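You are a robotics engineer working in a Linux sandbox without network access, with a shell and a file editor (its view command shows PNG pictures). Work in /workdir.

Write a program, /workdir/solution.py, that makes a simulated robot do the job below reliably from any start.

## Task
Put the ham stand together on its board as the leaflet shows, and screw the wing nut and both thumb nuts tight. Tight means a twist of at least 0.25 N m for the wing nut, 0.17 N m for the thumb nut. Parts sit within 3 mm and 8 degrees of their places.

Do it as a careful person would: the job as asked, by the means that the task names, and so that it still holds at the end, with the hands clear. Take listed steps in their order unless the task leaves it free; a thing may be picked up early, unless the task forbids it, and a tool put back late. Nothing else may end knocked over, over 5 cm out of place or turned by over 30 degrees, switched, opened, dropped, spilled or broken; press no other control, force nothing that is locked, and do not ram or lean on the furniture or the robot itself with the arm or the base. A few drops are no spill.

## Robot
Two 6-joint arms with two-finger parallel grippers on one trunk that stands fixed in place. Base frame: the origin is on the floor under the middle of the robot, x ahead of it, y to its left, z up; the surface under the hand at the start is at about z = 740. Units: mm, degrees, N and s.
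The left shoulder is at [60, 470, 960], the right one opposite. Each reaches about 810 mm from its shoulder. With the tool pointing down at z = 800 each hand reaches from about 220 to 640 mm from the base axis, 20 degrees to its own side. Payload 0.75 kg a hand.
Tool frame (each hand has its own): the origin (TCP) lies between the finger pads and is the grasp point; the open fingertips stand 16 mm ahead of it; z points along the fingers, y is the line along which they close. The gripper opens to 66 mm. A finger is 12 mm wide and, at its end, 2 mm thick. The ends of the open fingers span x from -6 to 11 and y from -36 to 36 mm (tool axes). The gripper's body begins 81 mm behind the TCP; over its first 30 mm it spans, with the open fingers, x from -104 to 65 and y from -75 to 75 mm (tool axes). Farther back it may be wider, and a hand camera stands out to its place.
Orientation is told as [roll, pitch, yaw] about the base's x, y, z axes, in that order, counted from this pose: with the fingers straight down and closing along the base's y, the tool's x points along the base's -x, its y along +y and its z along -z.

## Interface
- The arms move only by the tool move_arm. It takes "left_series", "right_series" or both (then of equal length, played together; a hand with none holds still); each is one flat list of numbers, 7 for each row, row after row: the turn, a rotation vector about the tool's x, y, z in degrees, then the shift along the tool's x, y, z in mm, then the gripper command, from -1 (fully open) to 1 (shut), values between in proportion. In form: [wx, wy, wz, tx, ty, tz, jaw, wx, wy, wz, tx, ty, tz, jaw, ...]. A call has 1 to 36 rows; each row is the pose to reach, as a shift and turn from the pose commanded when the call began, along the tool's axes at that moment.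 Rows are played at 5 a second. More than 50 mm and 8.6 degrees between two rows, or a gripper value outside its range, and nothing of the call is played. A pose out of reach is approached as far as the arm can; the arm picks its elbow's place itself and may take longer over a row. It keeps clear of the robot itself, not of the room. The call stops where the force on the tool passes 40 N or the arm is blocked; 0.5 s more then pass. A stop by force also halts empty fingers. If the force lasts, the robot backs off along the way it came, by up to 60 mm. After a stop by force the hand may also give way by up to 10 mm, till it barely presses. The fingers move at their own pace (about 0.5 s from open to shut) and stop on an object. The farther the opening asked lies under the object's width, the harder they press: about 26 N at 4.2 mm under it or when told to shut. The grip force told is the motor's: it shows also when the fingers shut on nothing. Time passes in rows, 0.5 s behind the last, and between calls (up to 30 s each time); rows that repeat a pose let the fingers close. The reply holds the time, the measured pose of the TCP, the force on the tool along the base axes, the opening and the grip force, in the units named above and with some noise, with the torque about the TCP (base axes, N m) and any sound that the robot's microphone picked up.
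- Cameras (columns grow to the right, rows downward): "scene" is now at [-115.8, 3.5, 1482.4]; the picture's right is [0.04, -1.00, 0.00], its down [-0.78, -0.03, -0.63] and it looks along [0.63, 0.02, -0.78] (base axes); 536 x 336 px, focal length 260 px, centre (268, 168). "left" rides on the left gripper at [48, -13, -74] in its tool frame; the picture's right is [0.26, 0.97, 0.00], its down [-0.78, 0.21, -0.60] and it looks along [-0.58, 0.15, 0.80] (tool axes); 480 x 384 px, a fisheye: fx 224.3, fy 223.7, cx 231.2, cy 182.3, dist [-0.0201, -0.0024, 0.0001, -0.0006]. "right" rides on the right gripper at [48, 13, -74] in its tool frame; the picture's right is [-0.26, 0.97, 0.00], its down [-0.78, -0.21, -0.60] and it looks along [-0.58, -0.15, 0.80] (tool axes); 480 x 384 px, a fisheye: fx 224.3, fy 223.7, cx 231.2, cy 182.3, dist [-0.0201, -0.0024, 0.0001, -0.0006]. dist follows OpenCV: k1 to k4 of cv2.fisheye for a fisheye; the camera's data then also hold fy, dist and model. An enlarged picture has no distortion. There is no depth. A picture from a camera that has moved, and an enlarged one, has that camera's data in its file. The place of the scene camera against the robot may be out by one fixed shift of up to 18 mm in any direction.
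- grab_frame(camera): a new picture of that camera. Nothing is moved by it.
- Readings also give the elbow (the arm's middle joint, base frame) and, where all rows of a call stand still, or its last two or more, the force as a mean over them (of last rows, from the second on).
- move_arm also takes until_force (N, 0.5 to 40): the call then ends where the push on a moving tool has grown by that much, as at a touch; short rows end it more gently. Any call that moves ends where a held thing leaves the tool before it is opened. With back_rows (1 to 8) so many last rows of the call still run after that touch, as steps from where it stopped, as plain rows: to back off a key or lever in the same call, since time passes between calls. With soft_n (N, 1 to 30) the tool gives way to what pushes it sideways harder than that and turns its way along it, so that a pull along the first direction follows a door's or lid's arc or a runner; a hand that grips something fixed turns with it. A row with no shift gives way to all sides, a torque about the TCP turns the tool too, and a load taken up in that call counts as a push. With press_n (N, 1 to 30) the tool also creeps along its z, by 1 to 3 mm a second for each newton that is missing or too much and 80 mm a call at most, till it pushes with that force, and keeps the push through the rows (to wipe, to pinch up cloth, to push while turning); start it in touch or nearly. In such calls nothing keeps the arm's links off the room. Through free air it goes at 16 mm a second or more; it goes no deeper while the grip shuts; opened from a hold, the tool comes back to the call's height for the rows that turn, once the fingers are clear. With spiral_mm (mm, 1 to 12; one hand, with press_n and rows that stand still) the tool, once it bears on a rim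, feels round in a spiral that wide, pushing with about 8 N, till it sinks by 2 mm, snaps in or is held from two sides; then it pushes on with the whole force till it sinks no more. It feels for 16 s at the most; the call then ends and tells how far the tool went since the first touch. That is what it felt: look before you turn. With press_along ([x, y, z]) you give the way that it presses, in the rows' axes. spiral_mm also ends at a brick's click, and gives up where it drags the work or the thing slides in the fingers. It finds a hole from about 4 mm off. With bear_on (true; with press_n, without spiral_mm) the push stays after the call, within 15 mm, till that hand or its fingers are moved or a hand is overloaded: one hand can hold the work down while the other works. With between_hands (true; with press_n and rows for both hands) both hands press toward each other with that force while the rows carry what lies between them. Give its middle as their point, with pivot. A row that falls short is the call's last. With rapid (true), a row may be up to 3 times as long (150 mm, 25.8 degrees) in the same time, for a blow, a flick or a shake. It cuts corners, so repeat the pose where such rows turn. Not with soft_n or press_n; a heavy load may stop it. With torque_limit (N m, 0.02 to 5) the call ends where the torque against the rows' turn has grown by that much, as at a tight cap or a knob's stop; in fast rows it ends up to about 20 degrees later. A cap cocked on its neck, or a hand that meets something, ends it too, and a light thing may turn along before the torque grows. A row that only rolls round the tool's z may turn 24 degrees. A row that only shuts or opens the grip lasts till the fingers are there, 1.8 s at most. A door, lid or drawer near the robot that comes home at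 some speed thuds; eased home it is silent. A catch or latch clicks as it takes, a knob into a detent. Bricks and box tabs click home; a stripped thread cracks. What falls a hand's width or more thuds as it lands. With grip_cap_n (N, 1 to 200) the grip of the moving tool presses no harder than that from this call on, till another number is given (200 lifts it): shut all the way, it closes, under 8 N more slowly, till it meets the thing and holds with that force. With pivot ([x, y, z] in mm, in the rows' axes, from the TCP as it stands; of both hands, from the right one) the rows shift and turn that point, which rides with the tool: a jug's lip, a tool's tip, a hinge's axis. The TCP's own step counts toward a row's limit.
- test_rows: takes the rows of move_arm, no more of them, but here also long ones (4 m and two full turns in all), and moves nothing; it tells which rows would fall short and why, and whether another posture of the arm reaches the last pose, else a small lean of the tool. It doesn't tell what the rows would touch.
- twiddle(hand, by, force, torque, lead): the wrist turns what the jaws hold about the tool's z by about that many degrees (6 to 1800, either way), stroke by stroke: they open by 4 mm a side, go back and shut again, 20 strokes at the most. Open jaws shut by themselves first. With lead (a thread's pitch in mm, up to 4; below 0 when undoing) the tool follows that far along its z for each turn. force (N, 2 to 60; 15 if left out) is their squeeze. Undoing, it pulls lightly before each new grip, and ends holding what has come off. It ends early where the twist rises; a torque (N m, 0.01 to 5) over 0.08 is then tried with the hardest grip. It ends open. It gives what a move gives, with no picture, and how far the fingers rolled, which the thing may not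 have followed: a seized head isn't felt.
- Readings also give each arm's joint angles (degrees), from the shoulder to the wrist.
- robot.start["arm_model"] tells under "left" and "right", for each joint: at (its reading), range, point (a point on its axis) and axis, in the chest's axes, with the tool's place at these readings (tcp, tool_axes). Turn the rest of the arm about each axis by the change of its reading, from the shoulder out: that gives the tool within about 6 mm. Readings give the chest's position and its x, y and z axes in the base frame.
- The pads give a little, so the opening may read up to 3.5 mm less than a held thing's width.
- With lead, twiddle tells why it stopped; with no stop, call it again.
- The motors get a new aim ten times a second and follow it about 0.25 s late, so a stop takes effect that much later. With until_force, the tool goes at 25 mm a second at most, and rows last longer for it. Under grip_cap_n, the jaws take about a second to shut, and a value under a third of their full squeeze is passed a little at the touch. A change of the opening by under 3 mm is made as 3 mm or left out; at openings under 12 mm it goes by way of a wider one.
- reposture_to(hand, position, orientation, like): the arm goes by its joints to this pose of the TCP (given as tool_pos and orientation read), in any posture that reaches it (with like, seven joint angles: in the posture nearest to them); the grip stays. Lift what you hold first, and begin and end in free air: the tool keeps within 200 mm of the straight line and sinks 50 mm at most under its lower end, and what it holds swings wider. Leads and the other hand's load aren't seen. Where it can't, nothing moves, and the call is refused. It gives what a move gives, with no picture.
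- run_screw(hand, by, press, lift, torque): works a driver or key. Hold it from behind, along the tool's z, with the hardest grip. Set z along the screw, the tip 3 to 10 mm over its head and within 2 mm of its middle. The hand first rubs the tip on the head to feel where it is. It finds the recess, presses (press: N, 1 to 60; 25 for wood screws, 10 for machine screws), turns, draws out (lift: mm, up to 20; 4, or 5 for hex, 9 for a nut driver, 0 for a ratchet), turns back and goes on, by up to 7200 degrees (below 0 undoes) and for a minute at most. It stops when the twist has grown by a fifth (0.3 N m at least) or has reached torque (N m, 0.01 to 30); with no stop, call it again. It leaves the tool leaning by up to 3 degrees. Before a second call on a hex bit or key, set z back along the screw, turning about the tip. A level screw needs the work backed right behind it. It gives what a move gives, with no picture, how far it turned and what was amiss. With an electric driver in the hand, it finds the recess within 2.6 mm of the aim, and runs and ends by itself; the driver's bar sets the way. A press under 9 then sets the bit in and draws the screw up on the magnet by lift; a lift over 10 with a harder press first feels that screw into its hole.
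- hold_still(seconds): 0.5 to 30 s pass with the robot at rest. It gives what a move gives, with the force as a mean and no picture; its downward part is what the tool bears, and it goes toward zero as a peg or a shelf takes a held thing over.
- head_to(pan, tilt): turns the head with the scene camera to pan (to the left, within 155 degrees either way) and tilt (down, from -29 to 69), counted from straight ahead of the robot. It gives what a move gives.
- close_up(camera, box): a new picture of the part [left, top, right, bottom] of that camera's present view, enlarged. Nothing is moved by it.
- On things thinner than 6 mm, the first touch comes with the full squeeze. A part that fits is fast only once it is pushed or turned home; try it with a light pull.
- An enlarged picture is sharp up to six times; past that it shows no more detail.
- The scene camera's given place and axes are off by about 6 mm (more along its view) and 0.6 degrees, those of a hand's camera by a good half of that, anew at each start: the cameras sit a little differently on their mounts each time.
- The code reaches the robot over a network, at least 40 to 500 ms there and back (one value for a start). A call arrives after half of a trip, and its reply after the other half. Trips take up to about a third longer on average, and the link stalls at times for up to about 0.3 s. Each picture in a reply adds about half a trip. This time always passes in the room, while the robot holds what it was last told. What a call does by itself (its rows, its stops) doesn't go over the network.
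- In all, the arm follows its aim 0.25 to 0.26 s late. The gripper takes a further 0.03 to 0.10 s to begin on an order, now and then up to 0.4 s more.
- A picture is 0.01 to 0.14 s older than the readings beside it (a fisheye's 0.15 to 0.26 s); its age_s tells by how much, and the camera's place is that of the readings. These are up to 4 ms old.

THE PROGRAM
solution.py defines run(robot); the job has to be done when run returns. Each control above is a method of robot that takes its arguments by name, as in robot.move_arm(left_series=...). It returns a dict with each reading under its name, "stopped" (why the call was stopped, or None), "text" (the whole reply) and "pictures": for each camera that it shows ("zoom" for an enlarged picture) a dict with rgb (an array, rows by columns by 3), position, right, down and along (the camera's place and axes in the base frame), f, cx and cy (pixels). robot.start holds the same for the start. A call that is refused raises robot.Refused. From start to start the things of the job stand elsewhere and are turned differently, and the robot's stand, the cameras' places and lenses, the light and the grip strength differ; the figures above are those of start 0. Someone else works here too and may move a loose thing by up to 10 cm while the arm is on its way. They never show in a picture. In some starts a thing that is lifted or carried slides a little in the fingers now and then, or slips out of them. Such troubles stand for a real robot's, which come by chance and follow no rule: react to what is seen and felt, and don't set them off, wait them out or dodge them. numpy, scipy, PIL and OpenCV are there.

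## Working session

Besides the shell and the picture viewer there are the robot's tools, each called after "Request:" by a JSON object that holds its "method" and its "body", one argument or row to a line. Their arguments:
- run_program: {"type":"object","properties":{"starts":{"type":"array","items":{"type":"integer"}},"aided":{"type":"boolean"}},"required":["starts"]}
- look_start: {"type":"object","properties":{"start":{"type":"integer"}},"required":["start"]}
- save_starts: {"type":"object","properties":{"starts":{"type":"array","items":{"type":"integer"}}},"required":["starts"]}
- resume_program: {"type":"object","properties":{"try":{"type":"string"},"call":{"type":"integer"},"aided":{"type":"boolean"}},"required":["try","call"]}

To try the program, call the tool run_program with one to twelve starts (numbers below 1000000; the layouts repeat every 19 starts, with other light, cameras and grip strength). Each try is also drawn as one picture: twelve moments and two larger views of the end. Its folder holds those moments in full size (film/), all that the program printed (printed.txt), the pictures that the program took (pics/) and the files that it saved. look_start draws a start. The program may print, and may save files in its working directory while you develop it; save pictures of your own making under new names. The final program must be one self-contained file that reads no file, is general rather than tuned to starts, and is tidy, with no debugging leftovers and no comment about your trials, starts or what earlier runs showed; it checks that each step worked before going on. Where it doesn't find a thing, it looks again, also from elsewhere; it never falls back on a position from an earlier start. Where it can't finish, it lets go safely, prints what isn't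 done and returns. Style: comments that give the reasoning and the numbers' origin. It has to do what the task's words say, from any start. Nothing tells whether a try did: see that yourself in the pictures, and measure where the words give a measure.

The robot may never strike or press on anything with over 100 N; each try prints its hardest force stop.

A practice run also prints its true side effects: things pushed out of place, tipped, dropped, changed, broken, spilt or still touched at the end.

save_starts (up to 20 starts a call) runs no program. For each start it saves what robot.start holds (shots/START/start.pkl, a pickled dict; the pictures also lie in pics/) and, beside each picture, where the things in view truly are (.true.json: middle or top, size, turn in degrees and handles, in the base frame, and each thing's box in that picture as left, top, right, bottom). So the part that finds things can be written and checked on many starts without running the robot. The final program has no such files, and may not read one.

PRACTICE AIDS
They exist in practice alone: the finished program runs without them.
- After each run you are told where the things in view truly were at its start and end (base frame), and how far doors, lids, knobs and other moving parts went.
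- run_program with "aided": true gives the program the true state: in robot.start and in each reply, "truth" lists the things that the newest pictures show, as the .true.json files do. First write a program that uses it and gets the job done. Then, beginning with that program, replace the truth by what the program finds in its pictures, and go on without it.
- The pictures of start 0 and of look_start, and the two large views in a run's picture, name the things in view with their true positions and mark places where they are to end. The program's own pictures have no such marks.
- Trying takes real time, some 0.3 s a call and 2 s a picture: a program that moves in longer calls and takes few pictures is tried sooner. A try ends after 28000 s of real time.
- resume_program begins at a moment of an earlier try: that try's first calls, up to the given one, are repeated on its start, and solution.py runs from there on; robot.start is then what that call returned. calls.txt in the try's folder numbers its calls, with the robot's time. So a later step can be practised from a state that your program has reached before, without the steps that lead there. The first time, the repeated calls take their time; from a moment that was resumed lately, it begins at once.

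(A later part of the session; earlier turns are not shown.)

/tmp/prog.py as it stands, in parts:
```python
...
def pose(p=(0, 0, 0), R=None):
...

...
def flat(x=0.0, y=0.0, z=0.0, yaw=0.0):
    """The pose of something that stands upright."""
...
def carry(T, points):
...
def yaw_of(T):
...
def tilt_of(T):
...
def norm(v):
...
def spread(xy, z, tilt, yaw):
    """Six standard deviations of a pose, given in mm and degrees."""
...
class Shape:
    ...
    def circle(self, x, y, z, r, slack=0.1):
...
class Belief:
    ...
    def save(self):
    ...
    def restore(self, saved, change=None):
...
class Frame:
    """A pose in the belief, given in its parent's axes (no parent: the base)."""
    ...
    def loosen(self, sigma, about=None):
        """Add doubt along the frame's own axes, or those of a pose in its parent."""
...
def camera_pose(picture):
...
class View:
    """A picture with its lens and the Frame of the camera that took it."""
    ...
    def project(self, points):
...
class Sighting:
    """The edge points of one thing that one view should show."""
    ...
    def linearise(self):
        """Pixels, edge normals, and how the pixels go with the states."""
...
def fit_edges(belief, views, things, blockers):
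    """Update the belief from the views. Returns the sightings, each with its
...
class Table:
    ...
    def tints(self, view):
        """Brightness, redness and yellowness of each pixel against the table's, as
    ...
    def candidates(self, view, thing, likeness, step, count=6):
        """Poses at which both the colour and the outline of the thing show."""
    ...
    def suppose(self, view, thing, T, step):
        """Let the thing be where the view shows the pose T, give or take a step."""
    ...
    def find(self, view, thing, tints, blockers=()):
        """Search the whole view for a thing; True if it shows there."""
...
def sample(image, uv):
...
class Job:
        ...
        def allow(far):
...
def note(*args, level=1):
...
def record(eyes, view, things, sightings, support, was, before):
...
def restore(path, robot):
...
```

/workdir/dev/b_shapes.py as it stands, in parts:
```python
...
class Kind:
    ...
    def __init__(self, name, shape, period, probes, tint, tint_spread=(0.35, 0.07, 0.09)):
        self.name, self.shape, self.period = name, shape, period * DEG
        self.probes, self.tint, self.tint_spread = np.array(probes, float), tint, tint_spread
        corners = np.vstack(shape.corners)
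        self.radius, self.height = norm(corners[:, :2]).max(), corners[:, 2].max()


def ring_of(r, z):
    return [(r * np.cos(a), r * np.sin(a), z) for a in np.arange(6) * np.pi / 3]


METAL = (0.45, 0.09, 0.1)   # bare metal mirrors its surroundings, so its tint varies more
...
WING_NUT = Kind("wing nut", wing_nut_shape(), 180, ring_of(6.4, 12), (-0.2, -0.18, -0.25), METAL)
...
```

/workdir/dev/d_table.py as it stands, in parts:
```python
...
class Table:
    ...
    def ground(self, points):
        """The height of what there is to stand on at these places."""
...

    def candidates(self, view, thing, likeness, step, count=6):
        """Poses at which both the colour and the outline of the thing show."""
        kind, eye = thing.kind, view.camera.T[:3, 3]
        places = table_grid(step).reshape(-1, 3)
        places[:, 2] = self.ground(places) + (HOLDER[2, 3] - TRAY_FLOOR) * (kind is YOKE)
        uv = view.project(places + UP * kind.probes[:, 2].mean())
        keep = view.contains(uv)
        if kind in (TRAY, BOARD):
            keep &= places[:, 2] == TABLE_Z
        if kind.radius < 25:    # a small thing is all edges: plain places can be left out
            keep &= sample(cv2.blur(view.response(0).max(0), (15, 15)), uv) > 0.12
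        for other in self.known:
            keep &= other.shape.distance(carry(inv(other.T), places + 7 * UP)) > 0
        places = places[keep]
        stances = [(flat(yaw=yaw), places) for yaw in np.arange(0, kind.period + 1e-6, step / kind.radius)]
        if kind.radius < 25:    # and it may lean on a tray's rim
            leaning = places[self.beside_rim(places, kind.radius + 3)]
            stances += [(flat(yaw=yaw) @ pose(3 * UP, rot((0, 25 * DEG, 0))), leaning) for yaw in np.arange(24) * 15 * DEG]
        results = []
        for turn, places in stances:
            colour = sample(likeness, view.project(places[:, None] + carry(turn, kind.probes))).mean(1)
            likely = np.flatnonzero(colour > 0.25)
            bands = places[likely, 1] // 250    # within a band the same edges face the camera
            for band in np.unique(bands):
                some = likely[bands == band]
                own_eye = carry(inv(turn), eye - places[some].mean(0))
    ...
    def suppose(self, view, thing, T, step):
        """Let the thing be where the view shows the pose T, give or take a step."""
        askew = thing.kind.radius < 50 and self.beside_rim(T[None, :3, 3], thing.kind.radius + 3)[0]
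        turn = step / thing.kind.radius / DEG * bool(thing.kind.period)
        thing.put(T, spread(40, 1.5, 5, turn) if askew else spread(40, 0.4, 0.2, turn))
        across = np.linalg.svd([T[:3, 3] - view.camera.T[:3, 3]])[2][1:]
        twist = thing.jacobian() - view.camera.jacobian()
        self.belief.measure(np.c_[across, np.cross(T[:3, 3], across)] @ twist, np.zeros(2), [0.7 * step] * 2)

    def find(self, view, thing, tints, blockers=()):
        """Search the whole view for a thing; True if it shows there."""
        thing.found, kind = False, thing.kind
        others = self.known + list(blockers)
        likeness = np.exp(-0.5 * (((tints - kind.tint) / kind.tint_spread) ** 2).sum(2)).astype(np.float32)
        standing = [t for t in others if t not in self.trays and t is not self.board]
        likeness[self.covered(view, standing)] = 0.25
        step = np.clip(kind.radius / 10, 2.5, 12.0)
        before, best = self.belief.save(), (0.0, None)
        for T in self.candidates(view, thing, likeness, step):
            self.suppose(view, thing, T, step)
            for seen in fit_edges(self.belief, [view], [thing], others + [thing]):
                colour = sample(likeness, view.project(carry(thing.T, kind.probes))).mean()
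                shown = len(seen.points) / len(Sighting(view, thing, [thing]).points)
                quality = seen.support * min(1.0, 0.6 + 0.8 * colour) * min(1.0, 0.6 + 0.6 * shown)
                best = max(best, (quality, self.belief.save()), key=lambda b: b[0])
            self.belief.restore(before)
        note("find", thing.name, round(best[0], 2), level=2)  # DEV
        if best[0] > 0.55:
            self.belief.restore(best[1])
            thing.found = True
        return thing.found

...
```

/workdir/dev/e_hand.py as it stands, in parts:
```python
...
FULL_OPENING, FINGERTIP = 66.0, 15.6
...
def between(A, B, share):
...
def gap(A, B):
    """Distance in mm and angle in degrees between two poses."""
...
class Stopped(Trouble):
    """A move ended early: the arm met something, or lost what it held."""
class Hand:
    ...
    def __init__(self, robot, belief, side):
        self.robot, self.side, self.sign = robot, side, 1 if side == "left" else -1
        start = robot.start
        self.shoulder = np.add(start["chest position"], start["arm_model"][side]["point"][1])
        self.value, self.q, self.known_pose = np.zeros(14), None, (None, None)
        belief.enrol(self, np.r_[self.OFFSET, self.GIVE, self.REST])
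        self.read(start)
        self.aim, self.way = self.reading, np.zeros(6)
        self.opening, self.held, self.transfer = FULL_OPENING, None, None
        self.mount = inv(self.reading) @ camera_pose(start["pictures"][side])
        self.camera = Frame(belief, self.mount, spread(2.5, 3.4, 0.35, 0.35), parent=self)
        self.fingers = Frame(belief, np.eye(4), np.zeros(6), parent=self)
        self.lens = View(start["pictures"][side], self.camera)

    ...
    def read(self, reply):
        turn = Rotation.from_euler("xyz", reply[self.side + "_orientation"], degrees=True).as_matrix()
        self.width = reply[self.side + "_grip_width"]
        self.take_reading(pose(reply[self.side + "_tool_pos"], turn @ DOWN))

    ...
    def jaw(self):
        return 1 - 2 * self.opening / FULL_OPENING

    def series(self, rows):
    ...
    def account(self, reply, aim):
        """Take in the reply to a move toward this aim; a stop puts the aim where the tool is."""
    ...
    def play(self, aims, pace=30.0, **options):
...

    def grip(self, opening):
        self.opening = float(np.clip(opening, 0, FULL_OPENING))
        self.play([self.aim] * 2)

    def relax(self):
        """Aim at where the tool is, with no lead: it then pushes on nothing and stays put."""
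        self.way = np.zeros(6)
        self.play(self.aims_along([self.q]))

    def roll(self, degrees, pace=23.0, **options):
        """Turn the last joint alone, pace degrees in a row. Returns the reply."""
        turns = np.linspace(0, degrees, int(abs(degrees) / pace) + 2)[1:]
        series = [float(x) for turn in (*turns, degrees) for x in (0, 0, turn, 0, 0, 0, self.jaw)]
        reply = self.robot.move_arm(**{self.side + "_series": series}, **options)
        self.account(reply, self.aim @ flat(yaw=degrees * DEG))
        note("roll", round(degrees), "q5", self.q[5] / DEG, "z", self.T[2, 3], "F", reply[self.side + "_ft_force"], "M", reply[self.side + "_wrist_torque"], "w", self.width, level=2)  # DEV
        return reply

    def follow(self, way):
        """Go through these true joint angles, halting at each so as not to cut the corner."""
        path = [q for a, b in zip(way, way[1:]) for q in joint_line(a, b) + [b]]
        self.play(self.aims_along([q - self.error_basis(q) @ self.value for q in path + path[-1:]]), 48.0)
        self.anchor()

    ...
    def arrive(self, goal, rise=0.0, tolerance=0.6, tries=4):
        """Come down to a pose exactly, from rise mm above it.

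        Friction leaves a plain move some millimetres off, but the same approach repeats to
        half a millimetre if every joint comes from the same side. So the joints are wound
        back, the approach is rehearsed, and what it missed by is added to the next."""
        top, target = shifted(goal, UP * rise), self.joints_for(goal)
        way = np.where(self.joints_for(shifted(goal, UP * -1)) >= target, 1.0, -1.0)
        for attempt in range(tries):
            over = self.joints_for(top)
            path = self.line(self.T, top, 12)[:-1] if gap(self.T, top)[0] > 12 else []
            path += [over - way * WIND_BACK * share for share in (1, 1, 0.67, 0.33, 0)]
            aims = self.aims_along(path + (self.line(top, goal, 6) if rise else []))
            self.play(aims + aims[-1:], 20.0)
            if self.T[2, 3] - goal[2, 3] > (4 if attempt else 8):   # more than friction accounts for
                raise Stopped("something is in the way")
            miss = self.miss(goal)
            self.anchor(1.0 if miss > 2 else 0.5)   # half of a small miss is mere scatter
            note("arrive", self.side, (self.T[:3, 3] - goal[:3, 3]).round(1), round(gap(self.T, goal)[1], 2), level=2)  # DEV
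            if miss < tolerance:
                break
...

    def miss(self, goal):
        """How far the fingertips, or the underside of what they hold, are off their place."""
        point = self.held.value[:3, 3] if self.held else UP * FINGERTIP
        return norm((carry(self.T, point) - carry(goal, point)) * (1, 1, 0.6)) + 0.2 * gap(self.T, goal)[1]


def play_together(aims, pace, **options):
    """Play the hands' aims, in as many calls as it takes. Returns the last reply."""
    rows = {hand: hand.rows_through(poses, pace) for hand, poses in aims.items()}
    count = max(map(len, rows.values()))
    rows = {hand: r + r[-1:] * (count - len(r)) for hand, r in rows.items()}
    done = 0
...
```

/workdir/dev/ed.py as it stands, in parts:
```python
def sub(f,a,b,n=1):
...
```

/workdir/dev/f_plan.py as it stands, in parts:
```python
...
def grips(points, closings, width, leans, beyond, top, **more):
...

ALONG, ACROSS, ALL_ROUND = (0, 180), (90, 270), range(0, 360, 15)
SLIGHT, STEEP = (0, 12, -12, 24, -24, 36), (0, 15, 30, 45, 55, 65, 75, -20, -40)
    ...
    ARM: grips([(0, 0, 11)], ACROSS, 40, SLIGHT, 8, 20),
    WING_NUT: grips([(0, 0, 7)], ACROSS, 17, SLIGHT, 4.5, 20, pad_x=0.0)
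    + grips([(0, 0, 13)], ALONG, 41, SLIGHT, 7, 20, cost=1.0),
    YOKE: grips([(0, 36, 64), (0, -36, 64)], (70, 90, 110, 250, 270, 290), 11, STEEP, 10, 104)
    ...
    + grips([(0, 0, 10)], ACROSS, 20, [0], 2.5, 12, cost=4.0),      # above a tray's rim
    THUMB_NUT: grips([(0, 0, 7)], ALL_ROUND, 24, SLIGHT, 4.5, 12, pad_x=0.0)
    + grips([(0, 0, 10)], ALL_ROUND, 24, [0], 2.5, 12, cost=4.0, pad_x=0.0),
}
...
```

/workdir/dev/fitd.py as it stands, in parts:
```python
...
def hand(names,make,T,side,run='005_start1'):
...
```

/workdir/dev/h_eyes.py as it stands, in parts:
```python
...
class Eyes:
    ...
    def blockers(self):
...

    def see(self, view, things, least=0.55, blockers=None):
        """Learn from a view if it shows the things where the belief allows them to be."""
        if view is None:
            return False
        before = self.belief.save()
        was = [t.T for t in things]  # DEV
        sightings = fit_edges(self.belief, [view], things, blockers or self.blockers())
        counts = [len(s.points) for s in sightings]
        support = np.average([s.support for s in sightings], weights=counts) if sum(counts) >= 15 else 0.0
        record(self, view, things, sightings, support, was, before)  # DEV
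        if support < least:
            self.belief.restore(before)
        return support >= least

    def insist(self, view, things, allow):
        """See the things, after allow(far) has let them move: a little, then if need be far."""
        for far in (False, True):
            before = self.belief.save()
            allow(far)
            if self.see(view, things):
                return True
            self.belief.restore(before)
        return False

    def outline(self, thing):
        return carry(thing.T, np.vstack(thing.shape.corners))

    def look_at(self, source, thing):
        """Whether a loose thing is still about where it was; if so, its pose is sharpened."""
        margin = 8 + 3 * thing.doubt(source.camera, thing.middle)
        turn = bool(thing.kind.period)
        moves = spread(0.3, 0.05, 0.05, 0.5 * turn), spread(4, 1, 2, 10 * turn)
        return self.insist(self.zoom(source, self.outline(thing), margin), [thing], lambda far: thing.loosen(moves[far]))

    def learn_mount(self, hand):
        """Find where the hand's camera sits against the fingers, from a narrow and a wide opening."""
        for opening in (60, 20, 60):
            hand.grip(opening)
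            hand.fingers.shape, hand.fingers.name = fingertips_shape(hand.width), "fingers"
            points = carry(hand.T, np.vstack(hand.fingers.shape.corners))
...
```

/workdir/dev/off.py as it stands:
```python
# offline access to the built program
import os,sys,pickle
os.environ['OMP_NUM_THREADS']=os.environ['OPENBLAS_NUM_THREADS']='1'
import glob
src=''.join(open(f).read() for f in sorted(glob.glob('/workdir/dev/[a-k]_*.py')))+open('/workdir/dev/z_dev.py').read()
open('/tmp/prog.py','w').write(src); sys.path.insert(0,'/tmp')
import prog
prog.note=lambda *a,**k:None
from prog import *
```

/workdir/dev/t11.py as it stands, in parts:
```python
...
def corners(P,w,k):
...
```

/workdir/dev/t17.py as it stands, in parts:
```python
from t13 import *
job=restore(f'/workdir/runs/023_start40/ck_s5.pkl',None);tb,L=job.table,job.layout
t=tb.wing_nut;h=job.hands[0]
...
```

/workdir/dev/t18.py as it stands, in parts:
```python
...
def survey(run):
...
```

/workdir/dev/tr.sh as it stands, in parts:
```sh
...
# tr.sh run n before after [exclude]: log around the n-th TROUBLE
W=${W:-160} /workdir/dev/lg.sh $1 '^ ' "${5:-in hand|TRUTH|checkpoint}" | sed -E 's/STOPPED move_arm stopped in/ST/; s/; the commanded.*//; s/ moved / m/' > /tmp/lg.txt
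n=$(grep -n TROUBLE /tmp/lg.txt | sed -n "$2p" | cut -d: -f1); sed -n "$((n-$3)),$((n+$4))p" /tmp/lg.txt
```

View /tmp/m.jpg

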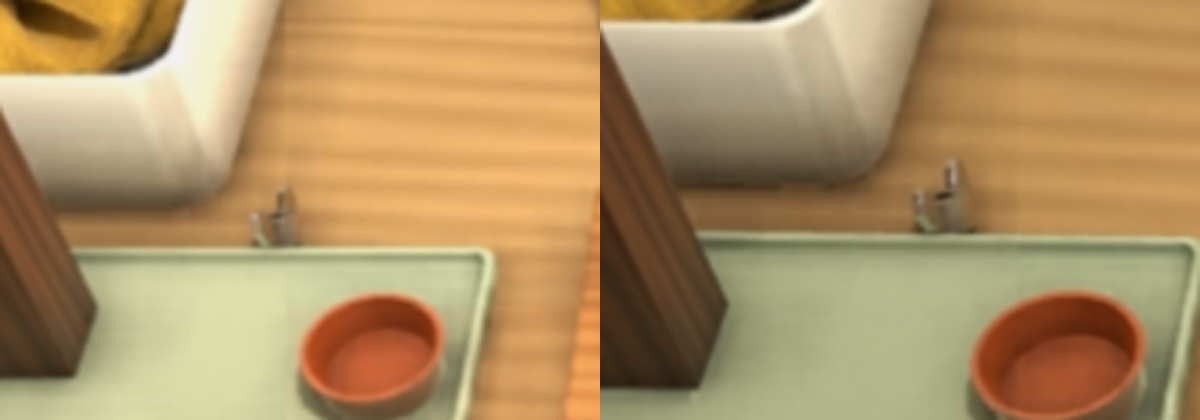

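```bash
cd /workdir/dev; cat > /tmp/d.py <<'EOF'
import sys; sys.path.insert(0,'/workdir/dev')
from t18 import *
P=survey('023_start40');b=Belief();cam=Frame(b,camera_pose(P),spread(12,12,.6,.6));v=View(P,cam);tb=Table(b);tints=tb.tints(v)
for th in tb.things[:9]: tb.find(v,th,tints)
th=tb.wing_nut;kind=th.kind
likeness = np.exp(-0.5 * (((tints - kind.tint) / kind.tint_spread) ** 2).sum(2)).astype(np.float32)
prog.TABLE_AREA=((550,600),(320,370))
before=b.save();ims=[]
for T in tb.candidates(v,th,likeness,2.5,8):
    tb.suppose(v,th,T,2.5)
    for s in fit_edges(b,[v],[th],tb.known+[th]):
        uv=v.project(carry(th.T,kind.probes))
        print(T[:3,3].round(),round(tilt_of(T)/DEG),'->',th.T[:3,3].round(),round(tilt_of(th.T)/DEG),round(yaw_of(th.T)/DEG),round(s.support,2),sample(likeness,uv).mean().round(2),sample(tints,uv).mean(0),len(s.points),len(Sighting(v,th,[th]).points))
        c=v.project(th.middle).astype(int);im=cv2.resize(v.rgb[c[1]-25:c[1]+25,c[0]-25:c[0]+25,::-1].astype(np.uint8),None,fx=5,fy=5,interpolation=cv2.INTER_CUBIC)
        s.linearise()
        for p,k in zip(s.uv,s.matched): cv2.circle(im,tuple(((p-c+25.5)*5).astype(int)),1,(255,255,0) if k>.5 else (255,0,255),-1)
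        ims.append(im)
    b.restore(before)
cv2.imwrite('/tmp/m.jpg',np.hstack(ims[:6]))
EOF
python3 /tmp/d.py
```

```text
[578. 350. 743.] 25 -> [575. 350. 744.] 30 -2 0.67 0.39 [-0.43 -0.08 -0.15] 33 29
[575. 348. 740.] 0 -> [575. 348. 740.] 4 -3 0.38 0.46 [-0.4  -0.13 -0.15] 31 33
[575. 348. 740.] 0 -> [576. 348. 740.] 7 170 0.53 0.47 [-0.39 -0.14 -0.15] 31 36
[578. 352. 743.] 25 -> [577. 354. 743.] 26 11 0.72 0.44 [-0.35 -0.09 -0.17] 29 31
[578. 352. 740.] 0 -> [578. 353. 740.] 3 164 0.61 0.35 [-0.41 -0.11 -0.14] 31 36
[585. 352. 740.] 0 -> [583. 353. 740.] 0 49 0.55 0.33 [-0.35 -0.08 -0.14] 34 34
[560. 348. 749.] 25 -> [562. 345. 748.] 22 -21 0.51 0.4 [-0.44 -0.13 -0.14] 33 33
[580. 348. 743.] 25 -> [580. 350. 742.] 25 155 0.63 0.38 [-0.42 -0.13 -0.15] 28 37
```

View /tmp/m.jpg

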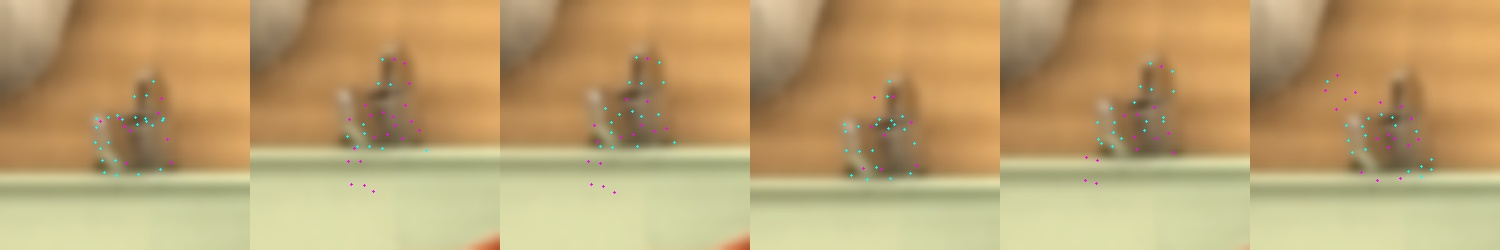

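```bash
cd /workdir; for r in 38 39 45; do echo == $r; grep TRUTH runs/023_start$r/log.txt | tail -11 | sed -E 's/ +/ /g' | cut -c1-120; done; grep -h -E "entered|fitted|down " runs/023*/log.txt | sed -E 's/ +/ /g; s/^ ?[0-9]+ [0-9.]+ [0-9]+ //' | sort | awk '{k=$1" "$2; if(k!=p){printf "\n%s: ",k; p=k}; $1="";$2=""; printf "%s;",$0}' | grep entered | cut -c1-900
```

```text
== 38
 732 1573.3 2256 TRUTH clamp bar [-80.1 -1.2 258. ] 87.00 {'tilt': 0, 'foot_top_z': [992.0, 1004.0]}
 732 1573.3 2256 TRUTH wing nut [-165.1 -1.2 200. ] 47.00 {'tilt': 0, 'foot_top_z': [930.0, 950.0]}
 776 1661.3 2355 TRUTH board [345.0, 7.0, 844.0] -88.00
 776 1661.3 2355 TRUTH hip cradle [149.2 1.8 49. ] 1.00 {'tilt': 0, 'foot_top_z': [770.0, 808.0]}
 776 1661.3 2355 TRUTH drip dish [-9. 0.3 40. ] -32.00 {'tilt': 0, 'foot_top_z': [770.0, 790.0]}
 776 1661.3 2355 TRUTH dark upright [-164.2 -2.3 106. ] 0.00 {'tilt': 0, 'foot_top_z': [770.0, 922.0]}
 776 1661.3 2355 TRUTH stand arm [-149.1 -0.8 180. ] 0.00 {'tilt': 0, 'foot_top_z': [910.0, 930.0]}
 776 1661.3 2355 TRUTH hoof yoke [-79.1 -0.2 224. ] -3.00 {'tilt': 0, 'foot_top_z': [912.0, 1016.0]}
 776 1661.3 2355 TRUTH clamp bar [-80.1 -1.2 258. ] 87.00 {'tilt': 0, 'foot_top_z': [992.0, 1004.0]}
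 776 1661.3 2355 TRUTH wing nut [-165.1 -1.2 200. ] 47.00 {'tilt': 0, 'foot_top_z': [930.0, 950.0]}
 776 1661.3 2355 TRUTH thumb nut [-77.8 35.7 275. ] 49.00 {'tilt': 0, 'foot_top_z': [1009.0, 1021.0]}
== 39
2315 3359.2 4821 TRUTH thumb nut [-77.8 35.7 270. ] 66.00 {'tilt': 0, 'foot_top_z': [1004.0, 1016.0]}
2345 3405.1 4896 TRUTH board [320.0, 79.0, 844.0] -88.00
2345 3405.1 4896 TRUTH hip cradle [150.1 -0.2 49. ] 0.00 {'tilt': 0, 'foot_top_z': [770.0, 808.0]}
2345 3405.1 4896 TRUTH drip dish [-9. 1.3 40. ] -60.00 {'tilt': 0, 'foot_top_z': [770.0, 790.0]}
2345 3405.1 4896 TRUTH dark upright [-164.1 -0.3 106. ] 0.00 {'tilt': 0, 'foot_top_z': [770.0, 922.0]}
2345 3405.1 4896 TRUTH stand arm [-150.1 -0.8 180. ] 0.00 {'tilt': 0, 'foot_top_z': [910.0, 930.0]}
2345 3405.1 4896 TRUTH hoof yoke [-80.1 -0.2 224. ] 0.00 {'tilt': 0, 'foot_top_z': [912.0, 1016.0]}
2345 3405.1 4896 TRUTH clamp bar [-80. 0.8 258. ] -90.00 {'tilt': 0, 'foot_top_z': [992.0, 1004.0]}
2345 3405.1 4896 TRUTH wing nut [-164.1 -0.3 200. ] 52.00 {'tilt': 0, 'foot_top_z': [930.0, 950.0]}
2345 3405.1 4896 TRUTH thumb nut [-79.8 35.8 270. ] 70.00 {'tilt': 0, 'foot_top_z': [1004.0, 1016.0]}
2345 3405.1 4896 TRUTH thumb nut [-80.3 -36.2 275. ] -51.00 {'tilt': 0, 'foot_top_z': [1009.0, 1021.0]}
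== 45
 540 1010.6 1555 TRUTH clamp bar [-79. 0.8 258. ] 88.00 {'tilt': 0, 'foot_top_z': [992.0, 1004.0]}
 540 1010.6 1555 TRUTH wing nut [-165.1 -1.2 200. ] -56.00 {'tilt': 0, 'foot_top_z': [930.0, 950.0]}
 582 1075.0 1663 TRUTH board [346.0, 9.0, 844.0] -88.00
 582 1075.0 1663 TRUTH hip cradle [150.1 0.8 49. ] 1.00 {'tilt': 0, 'foot_top_z': [770.0, 808.0]}
 582 1075.0 1663 TRUTH drip dish [-10. 1.3 40. ] -13.00 {'tilt': 0, 'foot_top_z': [770.0, 790.0]}
 582 1075.0 1663 TRUTH dark upright [-164.1 -1.3 106. ] 0.00 {'tilt': 0, 'foot_top_z': [770.0, 922.0]}
 582 1075.0 1663 TRUTH stand arm [-149.1 -0.8 180. ] 1.00 {'tilt': 0, 'foot_top_z': [910.0, 930.0]}
 582 1075.0 1663 TRUTH hoof yoke [-79.1 -0.2 224. ] -3.00 {'tilt': 0, 'foot_top_z': [912.0, 1016.0]}
 582 1075.0 1663 TRUTH clamp bar [-79. 0.8 258. ] 88.00 {'tilt': 0, 'foot_top_z': [992.0, 1004.0]}
 582 1075.0 1663 TRUTH wing nut [-165.1 -1.2 200. ] -56.00 {'tilt': 0, 'foot_top_z': [930.0, 950.0]}
 582 1075.0 1663 TRUTH thumb nut [-77.8 35.7 275. ] 1.00 {'tilt': 0, 'foot_top_z': [1009.0, 1021.0]}
entered arm:   [ 0.24 0.11 30.45] of 38;  [ 0.34 -0.23 29.25] of 38;  [ 0.47 0.74 30.49] of 38;  [ 0.5 0.64 30.29] of 38;  [-0.05 0.54 30.35] of 38;  [-0.34 -0.35 30.75] of 38;
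entered clamp:   bar [-0.03 0.09 16.85] of 24;  bar [-0.27 0.94 15.99] of 24;  bar [-0.41 -0.31 15.74] of 24;
entered cradle:   [ 0.04 -0.15 7.67] of 15.70;  [ 0.14 -0.09 7.8 ] of 15.70;  [ 0.48 -0.45 8.59] of 15.70;  [ 0.56 -0.7 8.52] of 15.70;  [-0.04 0.15 8.49] of 15.70;  [-0.11 -0.8 8.66] of 15.70;  [-0.46 -0.07 8.96] of 15.70;  [-0.61 0.59 7.8 ] of 15.70;
entered dish:   [ 0.08 -0.33 1.98] of 6.50;  [ 0.61 -0.04 1.44] of 6.50;  [-0.05 0.24 1.96] of 6.50;  [-0.11 0.51 1.17] of 6.50;  [-0.11 0.59 1.38] of 6.50;  [-0.24 0.06 1.31] of 6.50;  [-0.24 0.51 1.79] of 6.50;  [0.15 0.09 1.93] of 6.50;  [0.43 1.32 3.49] of 6.50;
entered thumb:   nut [ 0.05 -0.83 7.58] of 12;  nut [ 0.08 -0.38 8.45] of 12;  nut [ 0.79 -0.75 7.58] of 12;  nut [-0.01 -1.03 7.62] of 12;
entered upright:   [ -0.03 0.89 170.87] of 178;  [ -0.16 0.35 170.1 ] of 178;  [ -0.46 0.07 169.87] of 178;  [ -0.61 1.01 171.82] of 178;  [ -0.75 -0.47 170.18] of 178;  [ -1.1 -0.92 170.23] of 178;  [ 0.22 0.13 171.89] of 178;  [ 0.43 1.16 170.73] of 178;  [ 0.76 0.79 170.54] of 178;
entered wing:   nut [-0.01 -0.37 10.56] of 18;  nut [-0.08 0.52 10.11] of 18;  nut [-0.12 0.37 12.24] of 18;  nut [-0.34 0.29 10.71] of 18;
entered yoke:   [ 0.26 0.21 10.31] of 18;  [-0.1 0.69 11.72] of 18;  [-1.94 0.19 9.54] of 18;
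```

```bash
cd /workdir/dev; cp -r /workdir/dev /workdir/dev_v5 2>/dev/null; cat ed.py; python3 - <<'EOF'
from ed import *
f='e_hand.py'
sub(f,'''        self.opening, self.held, self.transfer = FULL_OPENING, None, None
''','''        self.opening, self.shut = FULL_OPENING, False
        self.held, self.transfer = None, None
''')
sub(f,'''        self.width = reply[self.side + "_grip_width"]
''','''        self.width, self.upthrust = reply[self.side + "_grip_width"], reply[self.side + "_ft_force"][2]
''')
sub(f,'''        return 1 - 2 * self.opening / FULL_OPENING
''','''        return 1.0 if self.shut else 1 - 2 * self.opening / FULL_OPENING
''')
between(f,'    def grip(self, opening):','    def relax(self):','''    def work_jaws(self, shut):
        self.shut = shut
        try:
            self.play([self.aim] * 2)
        except Stopped:     # a stop halts the fingers, too
            self.play([self.aim] * 2)

    def grip(self):
        self.work_jaws(True)

    def release(self):
        self.work_jaws(False)

''')
between(f,'    def roll(self, degrees','    def follow(self, way):','''    def roll(self, degrees, pace=23.0, shift=(0, 0, 0), pivot=0.0, **options):
        """Shift the aim, then turn the tool by pace degrees in a row, about a line that lies
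        pivot mm off its z axis. Returns whether the call ended at the torque limit."""
        turns = np.linspace(0, degrees, int(abs(degrees) / pace) + 2)
        first = pose(self.aim[:3, :3].T @ shift)
        steps = [(turn, first @ flat(pivot, yaw=turn * DEG) @ flat(-pivot)) for turn in (*turns, degrees)]
        series = [float(x) for turn, D in steps for x in (0, 0, turn, *D[:3, 3], self.jaw)]
        reply = self.robot.move_arm(**{self.side + "_series": series}, **options)
        self.account(reply, self.aim @ steps[-1][1])
        note("roll", round(degrees), "q5", self.q[5] / DEG, "at", self.T[:3, 3], "F", reply[self.side + "_ft_force"], "M", reply[self.side + "_wrist_torque"], "w", self.width, reply[self.side + "_finger_force"], level=2)  # DEV
        if reply["stopped"]:
            self.relax()
        return "torque" in (reply["stopped"] or "")

''')
sub(f,'''            if self.T[2, 3] - goal[2, 3] > (4 if attempt else 8):   # more than friction accounts for
                raise Stopped("something is in the way")
''','''            if self.T[2, 3] - goal[2, 3] > 3 and self.upthrust > 9:     # in free air it reads under 5 N
                raise Stopped("something is in the way")
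''')
sub(f,'''round(gap(self.T, goal)[1], 2), level=2)  # DEV
            if miss''','''round(gap(self.T, goal)[1], 2), self.upthrust, level=2)  # DEV
            if miss''')
between(f,'    def miss(self, goal):','def play_together','''    def miss(self, goal):
        """How far the fingertips, or the underside of what they hold, are off their place. Less
        counts where the jaws will centre a thing anyway, and in the height of a part over its pins."""
        point = self.held.value[:3, 3] if self.held else UP * FINGERTIP
        off = carry(self.T, point) - carry(goal, point)
        off = off * (1, 1, 0.3) if self.held else off @ goal[:3, :3] * (1, 0.6, 0.8)
        return norm(off) + 0.2 * gap(self.T, goal)[1]


''')

f='h_eyes.py'
between(f,'    def see(self, view','    def outline(self','''    def see(self, view, things, least=0.55, blockers=None):
        """Learn from a view if it shows the things where the belief allows them to be.
        Returns the support, or 0 if they don't show."""
        if view is None:
            return 0.0
        before = self.belief.save()
        was = [t.T for t in things]  # DEV
        sightings = fit_edges(self.belief, [view], things, blockers or self.blockers())
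        counts = [len(s.points) for s in sightings]
        support = np.average([s.support for s in sightings], weights=counts) if sum(counts) >= 15 else 0.0
        record(self, view, things, sightings, support, was, before)  # DEV
        if support < least:
            self.belief.restore(before)
            return 0.0
        return support

    def insist(self, view, things, allow, guesses):
        """See the things after allow(guess) has let them move, with ever bolder guesses until one
        fits well. A bolder one has to do clearly better to be kept. Returns the best support."""
        before = self.belief.save()
        best, kept = 0.0, before
        for guess in guesses if view else ():
            allow(guess)
            support = self.see(view, things)
            if support > best + 0.06:
                best, kept = support, self.belief.save()
            self.belief.restore(before)
            if support > 0.72:
                break
        self.belief.restore(kept)
        return best

''')
sub(f,'''[thing], lambda far: thing.loosen(moves[far]))''','''[thing], thing.loosen, moves)''')
sub(f,'''        for opening in (60, 20, 60):
            hand.grip(opening)
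''','''        for hand.opening in (60, 20, 60):
            hand.release()
''')

f='d_table.py'
sub(f,'def candidates(self, view, thing, likeness, step, count=6):','def candidates(self, view, thing, likeness, step, count=40):')
sub(f,'''stances += [(flat(yaw=yaw) @ pose(3 * UP, rot((0, 25 * DEG, 0))), leaning) for yaw in np.arange(24) * 15 * DEG]''',
'''stances += [(flat(yaw=yaw) @ kind.resting((0, 25, 0)), leaning) for yaw in np.arange(24) * 15 * DEG]''')
sub(f,'''spread(40, 1.5, 5, turn) if askew''','''spread(40, 0.6, 4, turn) if askew''')
sub(f,'''        for T in self.candidates(view, thing, likeness, step):
            self.suppose''','''        for k, T in enumerate(self.candidates(view, thing, likeness, step)):
            if k >= 6 and best[0] > 0.65:   # a faint thing may rank behind many strong edges
                break
            self.suppose''')
f='b_shapes.py'
sub(f,'''        self.radius, self.height = norm(corners[:, :2]).max(), corners[:, 2].max()
''','''        self.radius, self.height = norm(corners[:, :2]).max(), corners[:, 2].max()

    def resting(self, tilt):
        """Its pose when tilted by this rotation vector, in degrees, with its lowest corner on the ground."""
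        R = rot(np.radians(tilt))
        return pose(UP * -(np.vstack(self.shape.corners) @ R[2]).min(), R)
''')
f='f_plan.py'
sub(f,'''    WING_NUT: grips([(0, 0, 7)], ACROSS, 17, SLIGHT, 4.5, 20, pad_x=0.0)
''','''    WING_NUT: grips([(0, 0, 7)], ACROSS, 17, SLIGHT, 4.5, 20, pad_x=NUT_X)
    + grips([(0, 0, 10)], ACROSS, 17, SLIGHT, 3, 20, cost=3.0, pad_x=NUT_X)
''')
sub(f,'''24, SLIGHT, 4.5, 12, pad_x=0.0)''','''24, SLIGHT, 4.5, 12, pad_x=NUT_X)''')
sub(f,'''24, [0], 2.5, 12, cost=4.0, pad_x=0.0)''','''24, [0], 2.5, 12, cost=4.0, pad_x=NUT_X)''')
sub(f,'''ALONG, ACROSS, ALL_ROUND =''','''NUT_X = 2.5     # a nut is held near the tool's axis, but well off the pads' edge
ALONG, ACROSS, ALL_ROUND =''')
EOF
grep -n "Thread\|THREADS" *.py | grep -v "^t\|^x" | head -30
```

```text
def sub(f,a,b,n=1):
    f='/workdir/dev/'+f; s=open(f).read(); assert a in s,(f,a); open(f,'w').write(s.replace(a,b) if n==0 else s.replace(a,b,n))
def between(f,a,b,new):
    f='/workdir/dev/'+f; s=open(f).read(); i=s.index(a); j=s.index(b,i) if b else len(s); open(f,'w').write(s[:i]+new+s[j:])
g_layout.py:10:Thread = collections.namedtuple("Thread", "pitch torque opening")
g_layout.py:12:THREADS = {WING_NUT: Thread(1.25, 0.38, 52), THUMB_NUT: Thread(1.0, 0.26, 38)}
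g_layout.py:58:        choices = [g for g in GRIPS[thing.kind] if g.lean == 0 or thing.kind not in THREADS]
i_job.py:285:        if thing.kind in THREADS:       # wound back, for a whole first stroke
i_job.py:319:        if thing.kind in THREADS:       # half a turn under the push takes the thread
i_job.py:340:        hand.grip(THREADS[nut.kind].opening)
i_job.py:360:        nut.value = nut.value @ flat(z=-THREADS[nut.kind].pitch * turned / (2 * np.pi), yaw=-turned)
i_job.py:367:        hand, thread, rise = self.layout.nearest_hand(nut.T), THREADS[nut.kind], nut.kind.height + 15
off.py:3:os.environ['OMP_NUM_THREADS']=os.environ['OPENBLAS_NUM_THREADS']='1'
```

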